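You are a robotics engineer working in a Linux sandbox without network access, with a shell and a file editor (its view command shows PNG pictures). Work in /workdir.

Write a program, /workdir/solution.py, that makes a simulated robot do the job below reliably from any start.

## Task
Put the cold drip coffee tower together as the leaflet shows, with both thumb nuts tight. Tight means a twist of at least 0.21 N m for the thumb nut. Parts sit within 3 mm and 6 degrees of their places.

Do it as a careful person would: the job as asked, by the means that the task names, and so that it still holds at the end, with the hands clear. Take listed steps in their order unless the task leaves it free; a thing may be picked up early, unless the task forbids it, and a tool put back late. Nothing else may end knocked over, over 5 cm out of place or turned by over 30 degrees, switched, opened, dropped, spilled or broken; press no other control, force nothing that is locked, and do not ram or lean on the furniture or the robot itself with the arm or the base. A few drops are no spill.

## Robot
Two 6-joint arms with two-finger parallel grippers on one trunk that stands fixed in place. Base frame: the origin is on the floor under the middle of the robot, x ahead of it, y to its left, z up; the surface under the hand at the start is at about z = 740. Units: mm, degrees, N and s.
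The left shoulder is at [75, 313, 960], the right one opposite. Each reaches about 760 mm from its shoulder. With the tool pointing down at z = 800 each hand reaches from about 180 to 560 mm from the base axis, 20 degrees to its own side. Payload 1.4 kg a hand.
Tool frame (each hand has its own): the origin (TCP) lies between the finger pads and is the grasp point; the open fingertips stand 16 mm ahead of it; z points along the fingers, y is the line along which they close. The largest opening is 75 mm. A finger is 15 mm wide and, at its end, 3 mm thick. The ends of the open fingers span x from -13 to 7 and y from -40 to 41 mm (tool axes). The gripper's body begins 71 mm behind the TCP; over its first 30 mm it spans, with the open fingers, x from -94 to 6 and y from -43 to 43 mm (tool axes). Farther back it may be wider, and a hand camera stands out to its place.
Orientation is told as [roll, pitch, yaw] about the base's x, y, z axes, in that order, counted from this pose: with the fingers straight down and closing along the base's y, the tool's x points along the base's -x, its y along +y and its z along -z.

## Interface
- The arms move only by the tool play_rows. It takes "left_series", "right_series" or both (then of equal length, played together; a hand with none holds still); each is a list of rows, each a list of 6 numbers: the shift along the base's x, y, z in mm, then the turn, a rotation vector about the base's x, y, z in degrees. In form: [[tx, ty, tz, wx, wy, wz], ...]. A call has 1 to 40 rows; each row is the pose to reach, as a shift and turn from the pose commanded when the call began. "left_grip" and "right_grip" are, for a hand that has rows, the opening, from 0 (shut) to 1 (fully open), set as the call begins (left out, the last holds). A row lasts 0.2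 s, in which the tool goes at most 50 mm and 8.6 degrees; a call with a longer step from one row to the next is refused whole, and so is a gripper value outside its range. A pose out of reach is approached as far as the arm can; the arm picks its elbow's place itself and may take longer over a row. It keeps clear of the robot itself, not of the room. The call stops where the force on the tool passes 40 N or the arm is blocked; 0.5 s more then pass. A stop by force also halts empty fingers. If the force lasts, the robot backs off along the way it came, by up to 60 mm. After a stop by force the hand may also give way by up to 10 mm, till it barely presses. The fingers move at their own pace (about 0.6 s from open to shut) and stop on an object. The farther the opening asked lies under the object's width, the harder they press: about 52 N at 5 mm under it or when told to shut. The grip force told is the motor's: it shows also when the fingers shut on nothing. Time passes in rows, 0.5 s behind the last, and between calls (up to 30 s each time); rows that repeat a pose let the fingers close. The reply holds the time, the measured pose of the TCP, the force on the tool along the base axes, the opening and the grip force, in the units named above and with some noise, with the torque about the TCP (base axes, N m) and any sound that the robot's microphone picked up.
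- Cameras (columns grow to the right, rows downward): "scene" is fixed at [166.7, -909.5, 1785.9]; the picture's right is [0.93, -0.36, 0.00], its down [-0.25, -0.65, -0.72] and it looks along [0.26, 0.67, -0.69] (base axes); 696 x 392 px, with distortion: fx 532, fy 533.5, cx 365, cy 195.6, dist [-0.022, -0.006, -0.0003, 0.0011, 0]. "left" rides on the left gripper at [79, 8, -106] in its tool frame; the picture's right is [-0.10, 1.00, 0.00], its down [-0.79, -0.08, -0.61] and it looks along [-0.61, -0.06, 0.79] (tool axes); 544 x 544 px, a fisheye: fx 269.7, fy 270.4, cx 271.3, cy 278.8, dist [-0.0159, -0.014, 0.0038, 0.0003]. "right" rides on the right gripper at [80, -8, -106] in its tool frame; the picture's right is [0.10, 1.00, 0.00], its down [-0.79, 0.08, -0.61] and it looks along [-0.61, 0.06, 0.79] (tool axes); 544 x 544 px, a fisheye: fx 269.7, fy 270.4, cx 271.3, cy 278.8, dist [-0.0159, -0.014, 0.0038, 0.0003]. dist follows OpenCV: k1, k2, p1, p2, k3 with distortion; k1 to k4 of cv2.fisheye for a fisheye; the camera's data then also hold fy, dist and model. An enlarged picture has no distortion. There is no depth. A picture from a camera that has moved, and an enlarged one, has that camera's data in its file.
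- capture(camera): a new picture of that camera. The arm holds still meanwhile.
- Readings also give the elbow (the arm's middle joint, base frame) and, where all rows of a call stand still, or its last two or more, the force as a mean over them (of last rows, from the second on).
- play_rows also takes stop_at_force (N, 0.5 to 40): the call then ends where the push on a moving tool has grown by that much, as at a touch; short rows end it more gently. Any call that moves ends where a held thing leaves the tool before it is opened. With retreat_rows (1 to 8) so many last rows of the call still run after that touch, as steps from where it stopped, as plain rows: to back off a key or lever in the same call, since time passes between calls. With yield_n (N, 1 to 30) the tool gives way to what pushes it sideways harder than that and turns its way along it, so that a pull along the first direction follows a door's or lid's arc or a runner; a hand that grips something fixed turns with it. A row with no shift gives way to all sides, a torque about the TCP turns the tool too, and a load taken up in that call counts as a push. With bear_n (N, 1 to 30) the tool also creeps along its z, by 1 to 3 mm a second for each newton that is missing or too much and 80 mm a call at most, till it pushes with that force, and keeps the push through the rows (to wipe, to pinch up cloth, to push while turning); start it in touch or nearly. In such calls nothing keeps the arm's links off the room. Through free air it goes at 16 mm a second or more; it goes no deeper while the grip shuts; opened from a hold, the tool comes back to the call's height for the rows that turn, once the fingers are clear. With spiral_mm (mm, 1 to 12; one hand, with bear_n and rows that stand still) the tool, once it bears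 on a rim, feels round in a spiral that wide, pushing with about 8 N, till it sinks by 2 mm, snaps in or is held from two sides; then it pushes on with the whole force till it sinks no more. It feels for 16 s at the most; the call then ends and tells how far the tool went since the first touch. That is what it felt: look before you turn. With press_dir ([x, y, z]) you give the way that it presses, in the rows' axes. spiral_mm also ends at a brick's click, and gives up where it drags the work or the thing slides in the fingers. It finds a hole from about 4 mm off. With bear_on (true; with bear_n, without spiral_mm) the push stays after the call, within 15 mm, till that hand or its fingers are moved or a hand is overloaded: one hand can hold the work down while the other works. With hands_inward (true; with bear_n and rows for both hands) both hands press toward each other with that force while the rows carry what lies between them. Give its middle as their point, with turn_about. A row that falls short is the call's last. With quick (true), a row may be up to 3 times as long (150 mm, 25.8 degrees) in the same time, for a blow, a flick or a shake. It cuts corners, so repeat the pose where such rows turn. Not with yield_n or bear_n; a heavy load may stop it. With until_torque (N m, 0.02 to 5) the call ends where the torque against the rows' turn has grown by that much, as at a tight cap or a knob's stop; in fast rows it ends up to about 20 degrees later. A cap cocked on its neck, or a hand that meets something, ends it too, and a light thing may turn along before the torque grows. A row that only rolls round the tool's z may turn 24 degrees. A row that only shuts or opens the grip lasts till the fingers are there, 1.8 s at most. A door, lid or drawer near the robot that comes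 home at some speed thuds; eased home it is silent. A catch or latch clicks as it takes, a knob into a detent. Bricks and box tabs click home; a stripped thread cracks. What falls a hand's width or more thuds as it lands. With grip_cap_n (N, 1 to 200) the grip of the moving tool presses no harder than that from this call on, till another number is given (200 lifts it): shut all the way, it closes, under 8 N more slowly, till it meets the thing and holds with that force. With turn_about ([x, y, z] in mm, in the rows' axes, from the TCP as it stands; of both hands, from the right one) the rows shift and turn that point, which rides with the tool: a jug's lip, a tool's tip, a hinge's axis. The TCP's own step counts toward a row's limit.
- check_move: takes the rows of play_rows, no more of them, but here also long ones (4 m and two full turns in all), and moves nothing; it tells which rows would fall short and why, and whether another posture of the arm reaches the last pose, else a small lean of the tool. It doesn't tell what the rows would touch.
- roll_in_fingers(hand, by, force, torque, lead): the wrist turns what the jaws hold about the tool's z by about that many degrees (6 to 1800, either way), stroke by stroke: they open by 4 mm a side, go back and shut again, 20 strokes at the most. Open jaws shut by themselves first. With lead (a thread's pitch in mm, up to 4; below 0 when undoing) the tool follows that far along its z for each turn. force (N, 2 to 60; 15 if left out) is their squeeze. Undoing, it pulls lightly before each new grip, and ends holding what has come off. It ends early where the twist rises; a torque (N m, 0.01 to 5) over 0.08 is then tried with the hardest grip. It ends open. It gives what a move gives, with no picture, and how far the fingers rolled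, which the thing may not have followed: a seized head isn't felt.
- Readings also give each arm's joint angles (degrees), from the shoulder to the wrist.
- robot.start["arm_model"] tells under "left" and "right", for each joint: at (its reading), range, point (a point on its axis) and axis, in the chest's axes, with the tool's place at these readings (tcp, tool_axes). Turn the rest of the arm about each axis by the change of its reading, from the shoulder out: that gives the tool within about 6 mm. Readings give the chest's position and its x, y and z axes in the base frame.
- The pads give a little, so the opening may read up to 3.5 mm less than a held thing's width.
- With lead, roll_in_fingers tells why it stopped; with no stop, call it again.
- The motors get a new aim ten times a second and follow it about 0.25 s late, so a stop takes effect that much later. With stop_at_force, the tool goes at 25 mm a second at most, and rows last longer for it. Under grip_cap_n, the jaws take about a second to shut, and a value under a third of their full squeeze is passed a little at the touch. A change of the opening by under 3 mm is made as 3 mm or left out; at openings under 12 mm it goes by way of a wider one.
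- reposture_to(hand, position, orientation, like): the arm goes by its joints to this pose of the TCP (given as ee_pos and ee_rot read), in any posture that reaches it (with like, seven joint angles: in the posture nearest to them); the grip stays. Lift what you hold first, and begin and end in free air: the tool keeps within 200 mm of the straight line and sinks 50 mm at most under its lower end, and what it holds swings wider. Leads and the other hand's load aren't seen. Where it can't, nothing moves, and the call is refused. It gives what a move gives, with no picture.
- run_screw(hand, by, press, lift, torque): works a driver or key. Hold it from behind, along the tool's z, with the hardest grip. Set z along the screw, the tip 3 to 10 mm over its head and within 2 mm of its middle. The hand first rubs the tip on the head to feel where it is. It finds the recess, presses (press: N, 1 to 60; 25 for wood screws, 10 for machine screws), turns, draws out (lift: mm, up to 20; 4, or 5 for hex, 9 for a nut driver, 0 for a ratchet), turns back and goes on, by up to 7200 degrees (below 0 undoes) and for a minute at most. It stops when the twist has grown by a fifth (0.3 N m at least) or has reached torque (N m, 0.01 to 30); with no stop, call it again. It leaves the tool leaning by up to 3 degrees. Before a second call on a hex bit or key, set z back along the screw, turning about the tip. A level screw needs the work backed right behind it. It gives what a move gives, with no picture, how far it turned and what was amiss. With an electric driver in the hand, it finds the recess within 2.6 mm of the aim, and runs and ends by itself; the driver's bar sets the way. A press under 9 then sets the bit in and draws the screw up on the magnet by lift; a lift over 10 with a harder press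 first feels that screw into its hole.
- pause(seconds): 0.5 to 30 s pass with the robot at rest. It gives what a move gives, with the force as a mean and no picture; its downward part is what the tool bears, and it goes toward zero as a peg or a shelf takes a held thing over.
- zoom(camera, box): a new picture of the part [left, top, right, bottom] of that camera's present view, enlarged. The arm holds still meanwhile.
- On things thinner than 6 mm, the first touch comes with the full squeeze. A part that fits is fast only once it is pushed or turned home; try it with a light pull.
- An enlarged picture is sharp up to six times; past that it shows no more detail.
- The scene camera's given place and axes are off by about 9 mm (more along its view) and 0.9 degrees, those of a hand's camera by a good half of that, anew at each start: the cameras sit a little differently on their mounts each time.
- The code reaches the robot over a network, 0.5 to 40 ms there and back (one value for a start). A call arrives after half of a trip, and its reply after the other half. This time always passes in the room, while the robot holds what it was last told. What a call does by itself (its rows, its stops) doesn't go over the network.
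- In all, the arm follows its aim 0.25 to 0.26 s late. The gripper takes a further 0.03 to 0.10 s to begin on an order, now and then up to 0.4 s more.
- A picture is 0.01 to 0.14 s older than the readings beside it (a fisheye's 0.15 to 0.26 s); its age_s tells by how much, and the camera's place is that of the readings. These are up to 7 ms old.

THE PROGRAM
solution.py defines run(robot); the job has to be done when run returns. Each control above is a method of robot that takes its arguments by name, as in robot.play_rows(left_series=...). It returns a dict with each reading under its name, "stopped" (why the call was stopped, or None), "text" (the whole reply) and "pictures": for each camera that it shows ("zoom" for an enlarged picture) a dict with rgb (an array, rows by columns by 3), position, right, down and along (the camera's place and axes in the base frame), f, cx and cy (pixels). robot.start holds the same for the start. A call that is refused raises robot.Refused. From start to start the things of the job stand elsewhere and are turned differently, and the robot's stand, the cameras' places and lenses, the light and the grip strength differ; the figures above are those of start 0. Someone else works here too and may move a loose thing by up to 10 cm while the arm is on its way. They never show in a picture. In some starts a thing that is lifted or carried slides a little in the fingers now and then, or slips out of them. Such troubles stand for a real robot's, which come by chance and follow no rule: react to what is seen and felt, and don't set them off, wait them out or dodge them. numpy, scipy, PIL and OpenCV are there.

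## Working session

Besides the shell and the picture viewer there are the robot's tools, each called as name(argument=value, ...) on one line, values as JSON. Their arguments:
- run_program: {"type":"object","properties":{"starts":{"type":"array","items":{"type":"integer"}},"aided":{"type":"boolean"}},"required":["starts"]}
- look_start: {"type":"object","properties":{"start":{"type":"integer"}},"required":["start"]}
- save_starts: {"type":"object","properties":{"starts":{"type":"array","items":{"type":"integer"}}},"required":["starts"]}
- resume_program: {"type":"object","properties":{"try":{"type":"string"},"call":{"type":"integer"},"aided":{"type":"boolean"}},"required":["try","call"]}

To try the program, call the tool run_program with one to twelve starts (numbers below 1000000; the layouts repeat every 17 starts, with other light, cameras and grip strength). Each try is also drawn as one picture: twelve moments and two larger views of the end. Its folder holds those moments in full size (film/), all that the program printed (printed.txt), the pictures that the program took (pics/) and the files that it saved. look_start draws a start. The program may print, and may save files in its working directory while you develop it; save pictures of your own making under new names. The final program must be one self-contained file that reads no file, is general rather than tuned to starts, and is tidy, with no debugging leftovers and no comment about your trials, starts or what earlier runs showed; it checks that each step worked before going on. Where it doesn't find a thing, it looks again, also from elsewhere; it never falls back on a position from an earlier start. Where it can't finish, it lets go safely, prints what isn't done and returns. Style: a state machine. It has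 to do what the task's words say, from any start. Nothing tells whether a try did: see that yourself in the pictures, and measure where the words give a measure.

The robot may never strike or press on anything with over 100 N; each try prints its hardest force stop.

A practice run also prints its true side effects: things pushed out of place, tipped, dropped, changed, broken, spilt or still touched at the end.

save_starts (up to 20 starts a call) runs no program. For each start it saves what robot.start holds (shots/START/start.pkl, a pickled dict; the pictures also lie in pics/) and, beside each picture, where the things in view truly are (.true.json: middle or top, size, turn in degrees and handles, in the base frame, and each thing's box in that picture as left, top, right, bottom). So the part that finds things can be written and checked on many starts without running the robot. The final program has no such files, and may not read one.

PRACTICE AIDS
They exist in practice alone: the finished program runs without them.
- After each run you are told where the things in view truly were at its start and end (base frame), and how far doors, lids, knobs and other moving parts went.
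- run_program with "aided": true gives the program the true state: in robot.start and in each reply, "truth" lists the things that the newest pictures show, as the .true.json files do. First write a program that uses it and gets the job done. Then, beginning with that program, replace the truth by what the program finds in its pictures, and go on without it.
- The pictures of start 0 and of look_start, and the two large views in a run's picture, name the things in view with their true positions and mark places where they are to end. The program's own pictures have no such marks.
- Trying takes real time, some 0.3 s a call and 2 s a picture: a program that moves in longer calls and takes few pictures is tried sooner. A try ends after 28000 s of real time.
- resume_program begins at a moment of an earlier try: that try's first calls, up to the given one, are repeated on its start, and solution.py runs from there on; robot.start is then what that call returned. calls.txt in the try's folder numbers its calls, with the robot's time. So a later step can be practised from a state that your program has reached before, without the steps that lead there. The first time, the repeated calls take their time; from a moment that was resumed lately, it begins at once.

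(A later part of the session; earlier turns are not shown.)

run_program(starts=[1,6,3,7])

```text
start 1: the program ran to its end; ended at 1702 s after 1607 calls; force stops 0; side effects: none; picture: runs/036_start1/film.png
truly, at the start (base frame, mm): dripper base middle [477.0, 40.0, 853.0], turned -44.0 degrees; pillar sleeve middle [470.0, 350.0, 791.0], turned -90.0 degrees; pillar sleeve middle [449.0, -272.0, 791.0], turned -94.0 degrees; dripper shelf middle [707.0, 300.0, 754.0], turned 84.0 degrees; pillar sleeve middle [470.0, 280.0, 791.0], turned -90.0 degrees; pillar sleeve middle [454.0, -202.0, 791.0], turned -94.0 degrees; dripper shelf middle [574.0, 310.0, 754.0], turned -113.0 degrees; small carafe middle [518.0, -188.0, 781.0], turned -162.0 degrees; filter cup middle [667.0, -235.0, 776.0], turned 94.0 degrees; coffee sieve middle [620.0, -321.0, 772.0], turned 103.0 degrees; dripper tank middle [627.0, -136.0, 789.0], turned 4.0 degrees; knobbed lid middle [537.0, -309.0, 763.0], turned 101.0 degrees; thumb nut middle [425.0, 281.0, 750.0], turned -115.0 degrees; thumb nut middle [432.0, -138.0, 756.0], turned -94.0 degrees; dripper frame board middle [570.0, 280.0, 753.0], turned -90.0 degrees; tea towel middle [152.0, -800.0, 880.0], its own corners [[-63.0, -642.0, 880.0], [-66.0, -942.0, 881.0], [357.0, -951.0, 880.0], [359.0, -651.0, 880.0]], 100% lying open
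truly, at the end (base frame, mm): dripper base middle [319.0, 7.0, 853.0], turned -88.0 degrees; pillar sleeve middle [316.0, 79.0, 903.0], turned -138.0 degrees; pillar sleeve middle [321.0, -65.0, 903.0], turned -55.0 degrees; dripper shelf middle [318.0, 6.0, 952.0], turned 92.0 degrees; pillar sleeve middle [317.0, 79.0, 805.0], turned 168.0 degrees; pillar sleeve middle [321.0, -66.0, 805.0], turned 1.0 degrees; dripper shelf middle [319.0, 7.0, 854.0], turned -88.0 degrees; small carafe middle [318.0, 8.0, 795.0], turned -178.0 degrees; filter cup middle [319.0, 8.0, 866.0], turned 93.0 degrees; coffee sieve middle [319.0, 9.0, 888.0], turned 137.0 degrees; dripper tank middle [319.0, 6.0, 977.0], turned 45.0 degrees; knobbed lid middle [320.0, 6.0, 1025.0], turned 156.0 degrees; thumb nut middle [316.0, 79.0, 966.0], turned -5.0 degrees; thumb nut middle [321.0, -65.0, 966.0], turned 22.0 degrees; dripper frame board middle [570.0, 280.0, 753.0], turned -90.0 degrees; dripper cup board middle [554.0, -210.0, 753.0], turned -94.0 degrees

start 6: the program ran to its end; ended at 1724 s after 1694 calls; force stops 0; side effects: none; picture: runs/036_start6/film.png
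truly, at the start (base frame, mm): dripper base middle [502.0, 39.0, 853.0], turned -77.0 degrees; pillar sleeve middle [496.0, 354.0, 791.0], turned -86.0 degrees; pillar sleeve middle [471.0, -277.0, 791.0], turned -89.0 degrees; dripper shelf middle [695.0, 296.0, 754.0], turned -84.0 degrees; pillar sleeve middle [501.0, 284.0, 791.0], turned -86.0 degrees; pillar sleeve middle [470.0, -207.0, 791.0], turned -89.0 degrees; dripper shelf middle [596.0, 343.0, 754.0], turned 77.0 degrees; small carafe middle [526.0, -140.0, 781.0], turned -127.0 degrees; filter cup middle [659.0, -233.0, 776.0], turned 145.0 degrees; coffee sieve middle [559.0, -329.0, 769.0], turned -74.0 degrees; dripper tank middle [701.0, -99.0, 789.0], turned 158.0 degrees; knobbed lid middle [535.0, -247.0, 763.0], turned 5.0 degrees; thumb nut middle [453.0, 316.0, 751.0], turned 33.0 degrees; thumb nut middle [454.0, -166.0, 756.0], turned 100.0 degrees; tea towel middle [152.0, -800.0, 880.0], its own corners [[-63.0, -642.0, 880.0], [-66.0, -942.0, 881.0], [357.0, -951.0, 880.0], [359.0, -651.0, 880.0]], 100% lying open; dripper cup board middle [570.0, -206.0, 753.0], turned -89.0 degrees
truly, at the end (base frame, mm): dripper base middle [320.0, -3.0, 853.0], turned -86.0 degrees; pillar sleeve middle [315.0, 69.0, 903.0], turned -160.0 degrees; pillar sleeve middle [325.0, -74.0, 903.0], turned -34.0 degrees; dripper shelf middle [320.0, -2.0, 952.0], turned -86.0 degrees; pillar sleeve middle [315.0, 69.0, 805.0], turned 177.0 degrees; pillar sleeve middle [325.0, -74.0, 805.0], turned -7.0 degrees; dripper shelf middle [320.0, -2.0, 854.0], turned 94.0 degrees; small carafe middle [321.0, -2.0, 795.0], turned -147.0 degrees; filter cup middle [320.0, -1.0, 866.0], turned 145.0 degrees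; coffee sieve middle [321.0, -1.0, 888.0], turned -20.0 degrees; dripper tank middle [321.0, -1.0, 977.0], turned -178.0 degrees; knobbed lid middle [321.0, -1.0, 1025.0], turned 36.0 degrees; thumb nut middle [315.0, 69.0, 966.0], turned 158.0 degrees; thumb nut middle [325.0, -74.0, 966.0], turned -111.0 degrees; dripper frame board middle [601.0, 290.0, 753.0], turned -86.0 degrees; dripper cup board middle [570.0, -206.0, 753.0], turned -89.0 degrees

start 3: the program ran to its end; ended at 1772 s after 1712 calls; force stops 1, the hardest at 40 N; side effects: none; picture: runs/036_start3/film.png
truly, at the start (base frame, mm): dripper base middle [489.0, -52.0, 853.0], turned -95.0 degrees; pillar sleeve middle [388.0, 255.0, 791.0], turned -90.0 degrees; pillar sleeve middle [430.0, -384.0, 791.0], turned -92.0 degrees; dripper shelf middle [609.0, 274.0, 754.0], turned 86.0 degrees; pillar sleeve middle [388.0, 185.0, 791.0], turned -90.0 degrees; pillar sleeve middle [432.0, -314.0, 791.0], turned -92.0 degrees; dripper shelf middle [488.0, 186.0, 754.0], turned -91.0 degrees; small carafe middle [524.0, -252.0, 781.0], turned -92.0 degrees; filter cup middle [634.0, -409.0, 776.0], turned -48.0 degrees; coffee sieve middle [572.0, -318.0, 772.0], turned -92.0 degrees; dripper tank middle [656.0, -264.0, 789.0], turned 23.0 degrees; knobbed lid middle [527.0, -397.0, 763.0], turned -158.0 degrees; thumb nut middle [605.0, 63.0, 753.0], turned 4.0 degrees; thumb nut middle [500.0, -316.0, 756.0], turned 23.0 degrees; dripper frame board middle [488.0, 186.0, 753.0], turned -90.0 degrees; dripper cup board middle [532.0, -317.0, 753.0], turned -92.0 degrees
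truly, at the end (base frame, mm): dripper base middle [321.0, -25.0, 853.0], turned -97.0 degrees; pillar sleeve middle [329.0, 47.0, 805.0], turned -121.0 degrees; pillar sleeve middle [313.0, -97.0, 805.0], turned -26.0 degrees; dripper shelf middle [321.0, -25.0, 952.0], turned 83.0 degrees; pillar sleeve middle [329.0, 47.0, 903.0], turned -111.0 degrees; pillar sleeve middle [313.0, -96.0, 903.0], turned -44.0 degrees; dripper shelf middle [321.0, -25.0, 854.0], turned -97.0 degrees; small carafe middle [321.0, -25.0, 795.0], turned -108.0 degrees; filter cup middle [320.0, -26.0, 866.0], turned -41.0 degrees; coffee sieve middle [320.0, -26.0, 888.0], turned -20.0 degrees; dripper tank middle [322.0, -24.0, 977.0], turned 66.0 degrees; knobbed lid middle [322.0, -24.0, 1025.0], turned -105.0 degrees; thumb nut middle [329.0, 46.0, 966.0], turned -16.0 degrees; thumb nut middle [313.0, -97.0, 966.0], turned -159.0 degrees; dripper cup board middle [532.0, -317.0, 753.0], turned -91.0 degrees; dripper frame board middle [488.0, 187.0, 753.0], turned -90.0 degrees

start 7: the program did not end by itself; ended at 31 s after 97 calls; force stops 0; side effects: none; picture: runs/036_start7/film.png
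truly, at the start (base frame, mm): dripper base middle [486.0, 36.0, 853.0], turned 29.0 degrees; pillar sleeve middle [478.0, 389.0, 791.0], turned -98.0 degrees; pillar sleeve middle [482.0, -287.0, 791.0], turned -92.0 degrees; dripper shelf middle [710.0, 325.0, 754.0], turned -178.0 degrees; pillar sleeve middle [469.0, 320.0, 791.0], turned -98.0 degrees; pillar sleeve middle [484.0, -217.0, 791.0], turned -92.0 degrees; dripper shelf middle [554.0, 388.0, 754.0], turned 74.0 degrees; small carafe middle [576.0, -154.0, 781.0], turned -92.0 degrees; filter cup middle [685.0, -253.0, 776.0], turned 150.0 degrees; coffee sieve middle [438.0, -145.0, 769.0], turned 80.0 degrees; dripper tank middle [676.0, -157.0, 789.0], turned -92.0 degrees; knobbed lid middle [555.0, -297.0, 763.0], turned -1.0 degrees; thumb nut middle [487.0, 251.0, 756.0], turned 87.0 degrees; thumb nut middle [437.0, -298.0, 751.0], turned 104.0 degrees; dripper frame board middle [568.0, 307.0, 753.0], turned -98.0 degrees; dripper cup board middle [584.0, -220.0, 753.0], turned -92.0 degrees
truly, at the end (base frame, mm): dripper base middle [486.0, 36.0, 853.0], turned 29.0 degrees; pillar sleeve middle [478.0, 389.0, 791.0], turned -98.0 degrees; pillar sleeve middle [482.0, -287.0, 791.0], turned -92.0 degrees; dripper shelf middle [710.0, 325.0, 754.0], turned -178.0 degrees; pillar sleeve middle [469.0, 320.0, 791.0], turned -98.0 degrees; pillar sleeve middle [484.0, -217.0, 791.0], turned -92.0 degrees; dripper shelf middle [554.0, 388.0, 754.0], turned 74.0 degrees; small carafe middle [576.0, -154.0, 781.0], turned -92.0 degrees; filter cup middle [685.0, -253.0, 776.0], turned 150.0 degrees; coffee sieve middle [438.0, -145.0, 769.0], turned 80.0 degrees; dripper tank middle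 [676.0, -157.0, 789.0], turned -92.0 degrees; knobbed lid middle [555.0, -297.0, 763.0], turned -1.0 degrees; thumb nut middle [487.0, 251.0, 756.0], turned 87.0 degrees; thumb nut middle [437.0, -298.0, 751.0], turned 104.0 degrees; dripper frame board middle [568.0, 307.0, 753.0], turned -98.0 degrees; dripper cup board middle [584.0, -220.0, 753.0], turned -92.0 degrees
```

```bash
cd /workdir; cat runs/036_start7/printed.txt; tail -5 runs/036_start7/log.txt | cut -c1-200; tail -3 runs/036_start7/calls.txt; ls runs/036_start7; for s in 1 6 3; do echo == $s; grep "SETBACK\|stopped\|tightened\|check thumb\|pulled [-0-9]\|first\|REFUSED\|drag" runs/036_start$s/log.txt | sed 's/  */ /g; s/\[ /[/g' | cut -c1-260; done
```

```text
[59 20s] base right 0.79 0.65 [478.3  38.5  29.3] [ 0.1  0.   0.  -0.   0.  -0. ]
[94 29s] search base right 0.66
[97 29s] base right 0.69 1.0 [475.9  37.   28.8] [ 0.   0.  -0.1 -0.   0.   0. ]
[97 29s] found carafe 0.57 [ 565.9 -151.5  781.5] 0.34 -118.71
[97 29s] found tank 0.57 [ 665.5 -153.2  794.1] 0.19 67.22
95 30.8 s zoom
96 30.8 s zoom
97 30.8 s zoom
calls.txt
film
film.png
log.txt
pics
printed.txt
solution.py
== 1
[757 606s] drag [706.8 307.5 755. ] [49.0, 88.0] [610.6 306.4 749.1]
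[787 635s] drag [633.8 306.5 750.8] [34.0, -75.0] [538.8 305.5 744.8]
[959 771s] first 165 [1.4 0.1 7.3] [0.6 -1.3 -5.2 0.4 0.1 -0.4] [-1.1 1. -0.1] [-22. -15. 4.]
[960 775s] first 165 [1.9 0.1 7. ] [0.5 -1.8 -4.9 0.4 -0. -0.6] [-2. 2.6 0.6] [-25. 6. 5.]
[961 779s] first 165 [1.6 -0.3 6.7] [-0.5 -1.8 -4.8 0.5 0.1 -0.9] [0.3 1.4 0.3] [-5. 29. 2.]
[962 783s] first 165 [0.9 -1.6 6.7] [-1.7 -1.2 -4.9 0.6 0.4 -0.8] [-0.3 1.2 -0.1] [-2. 28. 3.]
[963 784s] pulled 1.28 [-0.9 0.9 -8.9]
[975 787s] check thumb nut 0.76 [1.5 -0.7 6.7] 0.52
[1002 859s] check thumb nut 0.78 [0.8 -0.6 5. ] 0.32
[1030 935s] check thumb nut 0.77 [0.6 -0.5 3.1] 0.36
[1055 1009s] check thumb nut 0.76 [0.4 -0.4 1.7] 0.37
[1081 1082s] check thumb nut 0.76 [0.6 -0.5 0.2] 0.26
[1085 1093s] stopped play_rows stopped in row 4 (left hand): the torque grew by the amount asked; the commanded pose is now the measured one
[1097 1095s] check thumb nut 0.76 [-0.8 0.2 0.5] 0.54
[1130 1129s] tightened [0 3 2 4 6 0 4 3 -1 -2 3 1] [5 10 12 15 16 13 12 16 23 23 26 23 25 29 32 33] [0.8 0.3 0.7 0.1 0.1 -2.5]
[1142 1132s] check thumb nut 0.8 [-0.4 -1.2 0.1] 1.7
[1184 1169s] first 144 [-0.4 0.7 8. ] [1.4 0.2 -5.7 -0.3 0.9 -0.3] [-1.4 -1.5 2.7] [-14. 0. 3.]
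[1185 1172s] first 144 [-0.3 1.2 7.8] [1.8 0.2 -5.6 -0.4 0.8 -0.7] [-1.1 -1. 1.8] [-8. 10. 2.]
[1186 1176s] first 144 [0.3 1.2 8. ] [1.7 -0.5 -5.8 -0.5 0.6 -0.6] [-0.1 -1.3 1.6] [-2. 14. 1.]
[1187 1180s] first 144 [1. 0.6 8. ] [1.1 -1.1 -5.8 -0.6 0.7 -0.3] [-3.2 -4.1 0.3] [10. 3. 2.]
[1188 1182s] pulled 8.15 [-0.2 -0.9 -1.3]
[1188 1182s] SETBACK Setback('the thumb nut has not caught the thread') 
[1239 1217s] first 120 [0.3 0.2 6.6] [-0.1 0.6 -4.4 0.1 0.8 -0.7] [1.7 0.5 3.1] [-2. 12. 3.]
[1240 1220s] first 120 [0.1 0. 6.7] [-0.3 0.8 -4.4 -0.2 0.9 -0.8] [2.2 4.1 2.6] [-19. 2. 2.]
[1241 1224s] first 120 [0.5 0.3 6.2] [-0.1 0.4 -4. 0. 0.9 -0.6] [0.9 2.3 3.3] [-8. -4. 5.]
[1242 1227s] first 120 [0.8 -0.1 6. ] [-0.4 0.1 -3.8 -0.1 0.9 -0.8] [0.7 2.4 2.4] [-28. 11. 5.]
[1243 1228s] pulled 1.35 [2.8 0. -3.4]
[1255 1231s] check thumb nut 0.69 [-0.3 -0.4 7.2] 2.01
[1282 1300s] check thumb nut 0.73 [0.2 0.2 5.5] 0.16
[1311 1371s] check thumb nut 0.74 [0.2 0.1 4.3] 0.11
[1336 1436s] check thumb nut 0.7 [-0.1 -0. 2.6] 1.03
[1364 1508s] check thumb nut 0.75 [0.3 0.2 1.5] 0.44
[1378 1566s] stopped play_rows stopped in row 13 (right hand): the torque grew by the amount asked; the commanded pose is now the measured one
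[1390 1568s] check thumb nut 0.73 [-0.5 -0.6 0.2] 0.38
[1423 1600s] tightened [3 1 -2 2 -1 5 5 4 6 1 1 6] [10 15 12 23 10 15 16 18 19 21 21 22 25 22 28 36 31] [-1.5 2.4 0.4 0.7 0.4 -3.2]
[1435 1603s] check thumb nut 0.76 [-0.1 -0.8 0. ] 0.8
== 6
[862 675s] SETBACK Setback('the shelf has slipped out of the fingers') 
[929 721s] first 144 [1. -1. 6.7] [-0.8 -0.8 -4.7 -0.5 0.8 -0.3] [1.1 0.3 3.2] [-9. 2. 2.]
[930 725s] first 144 [1. -1.9 6.9] [-2.1 -0.4 -4.9 -0.5 0.8 -0.3] [0.8 -0.3 2.7] [-8. 11. 2.]
[931 729s] first 144 [0. -2.6 6.5] [-2.5 0.7 -4.4 -0.7 1.6 -0.3] [-1.3 -0.8 1.8] [0. 10. 4.]
[932 733s] first 144 [-1.6 -2.4 6.9] [-2.3 2.2 -4.4 -0.4 1.7 -0.1] [-0.5 -2.4 3. ] [5. 10. 4.]
[933 734s] pulled 10.14 [2.2 0.8 0.2]
[933 734s] SETBACK Setback('the thumb nut has not caught the thread') 
[993 764s] SETBACK ValueError('attempt to get argmin of an empty sequence') Traceback (most recent call last):
[1058 815s] first 147 [-0.6 -0.5 5.5] [-0.2 0.3 -3.6 -0.2 0.5 -0.3] [-0.4 -0.1 1.6] [-3. -8. 0.]
[1059 818s] first 147 [-0.6 -0.6 5.3] [-0.2 0.3 -3.4 -0.1 0.6 -0.2] [-0.1 0.3 1. ] [6. -1. 4.]
[1060 822s] first 147 [-0.6 -0.9 5.9] [-0.3 0.3 -3.5 0.3 0.8 -0.4] [-0.1 -1.5 1.9] [4. 14. 3.]
[1061 826s] first 147 [-1.3 -1.5 5.9] [-1.4 1.4 -3.5 0.3 0.7 -0.2] [-0.7 -0.1 0.3] [2. 0. 1.]
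[1062 827s] pulled 1.8 [-1.5 -2. -7.4]
[1074 830s] check thumb nut 0.7 [-0.1 -0.1 6.5] 0.94
[1101 900s] check thumb nut 0.72 [-0.2 0. 5.2] 0.15
[1127 967s] check thumb nut 0.74 [0. 0.2 3.9] 0.14
[1152 1035s] check thumb nut 0.69 [-0.2 -0.1 2.2] 0.8
[1178 1099s] check thumb nut 0.71 [-0.2 -0. 0.9] 0.41
[1191 1159s] stopped play_rows stopped in row 13 (right hand): the torque grew by the amount asked; the commanded pose is now the measured one
[1203 1161s] check thumb nut 0.7 [-0.7 -0.3 -0.1] 1.41
[1238 1196s] tightened [6 -2 -1 4 0 2 4 3 6 0 2 0] [8 14 10 19 15 16 9 16 19 20 23 24 24 24 28 31 30 36] [-1.5 1.5 0.4 0.4 0.3 -2.7]
[1250 1199s] check thumb nut 0.69 [0.6 -1.4 -1. ] 2.33
[1262 1237s] stopped play_rows stopped in row 7 (left hand): the held thing left the tool; the commanded pose is now the measured one
[1262 1237s] SETBACK Setback('the thumb nut has slipped out of the fingers') 
[1357 1297s] first 150 [0.6 -0.9 7.3] [0.3 -0.3 -5.1 0.5 0.4 -0.7] [0.7 -1.8 3.1] [-1. -2. 3.]
[1358 1301s] first 150 [0.5 -0.2 7.2] [0.8 -0.2 -5. 0.6 0.1 -0.8] [0.1 0.4 2. ] [-24. 0. 3.]
[1359 1305s] first 150 [1.6 0.3 6.7] [0.8 -0.9 -5. 0.8 0. -0.7] [3.7 -3.2 5. ] [-1. 17. 3.]
[1360 1308s] first 150 [2. 0.2 6.5] [0.6 -1.4 -4.6 0.6 0.2 -0.7] [-0.4 0.8 1.4] [11. 26. 3.]
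[1361 1310s] pulled 1.37 [0. 0.3 -8. ]
[1373 1313s] check thumb nut 0.76 [0.3 0.4 6.5] 0.77
[1398 1376s] check thumb nut 0.74 [0.3 0.3 4.9] 1.09
[1423 1442s] check thumb nut 0.74 [0.3 0.2 3.4] 0.35
[1451 1510s] check thumb nut 0.74 [0.4 0.2 1.8] 0.48
[1477 1575s] check thumb nut 0.73 [0.4 0.2 0.1] 0.35
[1480 1590s] stopped play_rows stopped in row 16 (left hand): the torque grew by the amount asked; the commanded pose is now the measured one
[1492 1592s] check thumb nut 0.66 [-0.9 -0.7 -0.6] 2.12
[1527 1628s] tightened [2 0 1 2 -2 2 5 1 -1 3 4 5] [7 9 11 11 15 17 14 14 17 16 17 19 26 24 23 28 30 33 34] [0.5 0.2 0.1 -0.1 -0.1 -2.8]
[1539 1631s] check thumb nut 0.72 [-0.6 -0.6 -0.1] 1.83
== 3
[495 380s] SETBACK Setback('the shelf is not where it was') 
[1063 800s] first 147 [0.7 -0.1 6.4] [-0.2 -0.3 -4.2 -0.1 -0. -0.3] [0.7 1.2 2.7] [-8. 0. 5.]
[1064 804s] first 147 [0.2 -0.6 6.2] [-0.6 0.3 -3.9 -0.2 0. -0.4] [-2.1 -1.4 0.8] [1. -19. 5.]
[1065 807s] first 147 [-0.3 -0.6 6. ] [-0.7 0.6 -4. -0.2 0.1 -0.3] [-1.6 -1.7 2.3] [5. -12. 4.]
[1066 811s] first 147 [-0.5 -0.2 6. ] [-0.3 0.8 -4. -0. 0.2 -0.2] [-2.5 -1.9 -0.9] [26. -16. 4.]
[1067 812s] pulled 2.43 [-2.4 -1.4 -10. ]
[1079 815s] check thumb nut 0.7 [-0.1 -0.2 7. ] 1.26
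[1106 883s] check thumb nut 0.73 [-0.3 -0.2 5.4] 0.34
[1131 951s] check thumb nut 0.7 [-0.4 -0.4 3.8] 1.64
[1156 1015s] check thumb nut 0.7 [-0.5 -0.4 2.2] 1.62
[1182 1081s] check thumb nut 0.69 [-0.5 -0.5 0.7] 1.64
[1192 1125s] stopped play_rows stopped in row 34 (right hand): the torque grew by the amount asked; the commanded pose is now the measured one
[1204 1127s] check thumb nut 0.72 [-0.2 -0.2 0.3] 1.1
[1239 1163s] tightened [2 5 1 2 2 0 5 3 2 2 1 4] [8 10 13 16 14 18 17 26 13 15 21 17 20 22 24 26 31 30 31 46] [-0.6 1.1 0.1 0.4 0.3 -3.2]
[1251 1166s] check thumb nut 0.67 [0.9 -1.6 -1.1] 2.34
[1276 1219s] stopped play_rows stopped in row 1 (left hand): the force on the tool passed its limit at 40 N (the readings are from after the stop); the commanded pose is now the measured one
[1276 1219s] SETBACK Setback('the left hand was stopped') 
[1383 1321s] first 150 [0.9 0.9 6.9] [1.9 -0.3 -5. 0.1 0.2 -0.7] [-0.6 1.6 1. ] [-8. 15. 6.]
[1384 1325s] first 150 [2.4 0.9 6.8] [1.6 -1.8 -4.9 0.2 0.1 -0.5] [1.2 -0.2 2.7] [-18. 12. 4.]
[1385 1329s] first 150 [3.4 0.4 6.7] [0.8 -2.5 -4.8 0.3 0.4 -0.8] [1.5 0.5 2.8] [-6. 39. 4.]
[1386 1332s] first 150 [3.6 -0.6 6.8] [-0. -2.5 -4.8 0.2 1. -0.8] [1.8 -1.2 3.1] [32. 46. 4.]
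[1387 1334s] pulled 0.95 [1.2 0.1 -4.9]
[1399 1337s] check thumb nut 0.79 [0.1 0.1 6.7] 0.27
[1426 1404s] check thumb nut 0.79 [0.2 0.1 5.4] 0.42
[1451 1466s] check thumb nut 0.8 [0.2 0.2 3.8] 0.13
[1476 1532s] check thumb nut 0.8 [0.2 0.3 2.3] 0.06
[1501 1598s] check thumb nut 0.76 [0.2 0.3 0.8] 0.17
[1510 1633s] stopped play_rows stopped in row 7 (left hand): the torque grew by the amount asked; the commanded pose is now the measured one
[1522 1635s] check thumb nut 0.73 [-0.4 0.5 0.5] 0.74
[1555 1668s] tightened [-6 -1 2 6 4 3 6 2 2 0 -1 -4] [6 11 13 4 12 3 20 19 21 22 23 25 29 26 28 33 36] [-0.3 0.9 0. 0.2 0.1 -2.5]
[1567 1671s] check thumb nut 0.75 [-0.2 -0.2 0.3] 0.76
```

```bash
cd /workdir && ls && ls dev src && wc -l src/* && ls runs | tail -20 && free -m && df -h /workdir
```

```text
dev
pics
runs
shots
solution.py
src
start0
dev:
a6.py
am.py
basefits.pkl
col.py
colours.pkl
ed.py
final.py
fingers.py
kin0.py
lay2.py
layouts.py
lib.py
log.sh
m.png
m2.png
m22.png
m27.png
mk.sh
mont.py
mv.py
obs.pkl
obs6.pkl
obs7.pkl
pic.py
reg.py
reg2.py
res.sh
scenes0.png
scenes12.png
scenes6.png
see.py
state.py
sv.py
t.py
t2.py
tb.py
td.py
tf.py
tools.py
tp.py
ts.py
ts.sh
tune.py
tune2.py
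v0.py
why.py
wrap.py
x1.py
x2.py
x3.py
x4.py
x5.py
x6.py
x7.py
x8.py

src:
00_head.py
10_geometry.py
20_shapes.py
30_camera.py
35_finder.py
40_arm.py
50_room.py
55_grips.py
60_eyes.py
70_hands.py
75_base.py
80_nuts.py
90_job.py
    14 src/00_head.py
   120 src/10_geometry.py
   263 src/20_shapes.py
   244 src/30_camera.py
   254 src/35_finder.py
   272 src/40_arm.py
   244 src/50_room.py
   220 src/55_grips.py
   224 src/60_eyes.py
   293 src/70_hands.py
   138 src/75_base.py
   113 src/80_nuts.py
   403 src/90_job.py
  2802 total
031_start21
031_start22
031_start25
031_start27
031_start29
031_start30
031_start31
031_start33
032_start1
033_start1
033_start6
034_start6
034_start7
034_start9
035_start7
035_start9
036_start1
036_start3
036_start6
036_start7
               total        used        free      shared  buff/cache   available
Mem:            3984         289        3770          13          99        3695
Swap:              0           0           0
Filesystem      Size  Used Avail Use% Mounted on
/dev/vda        252G  3.1G   79G   4% /
```

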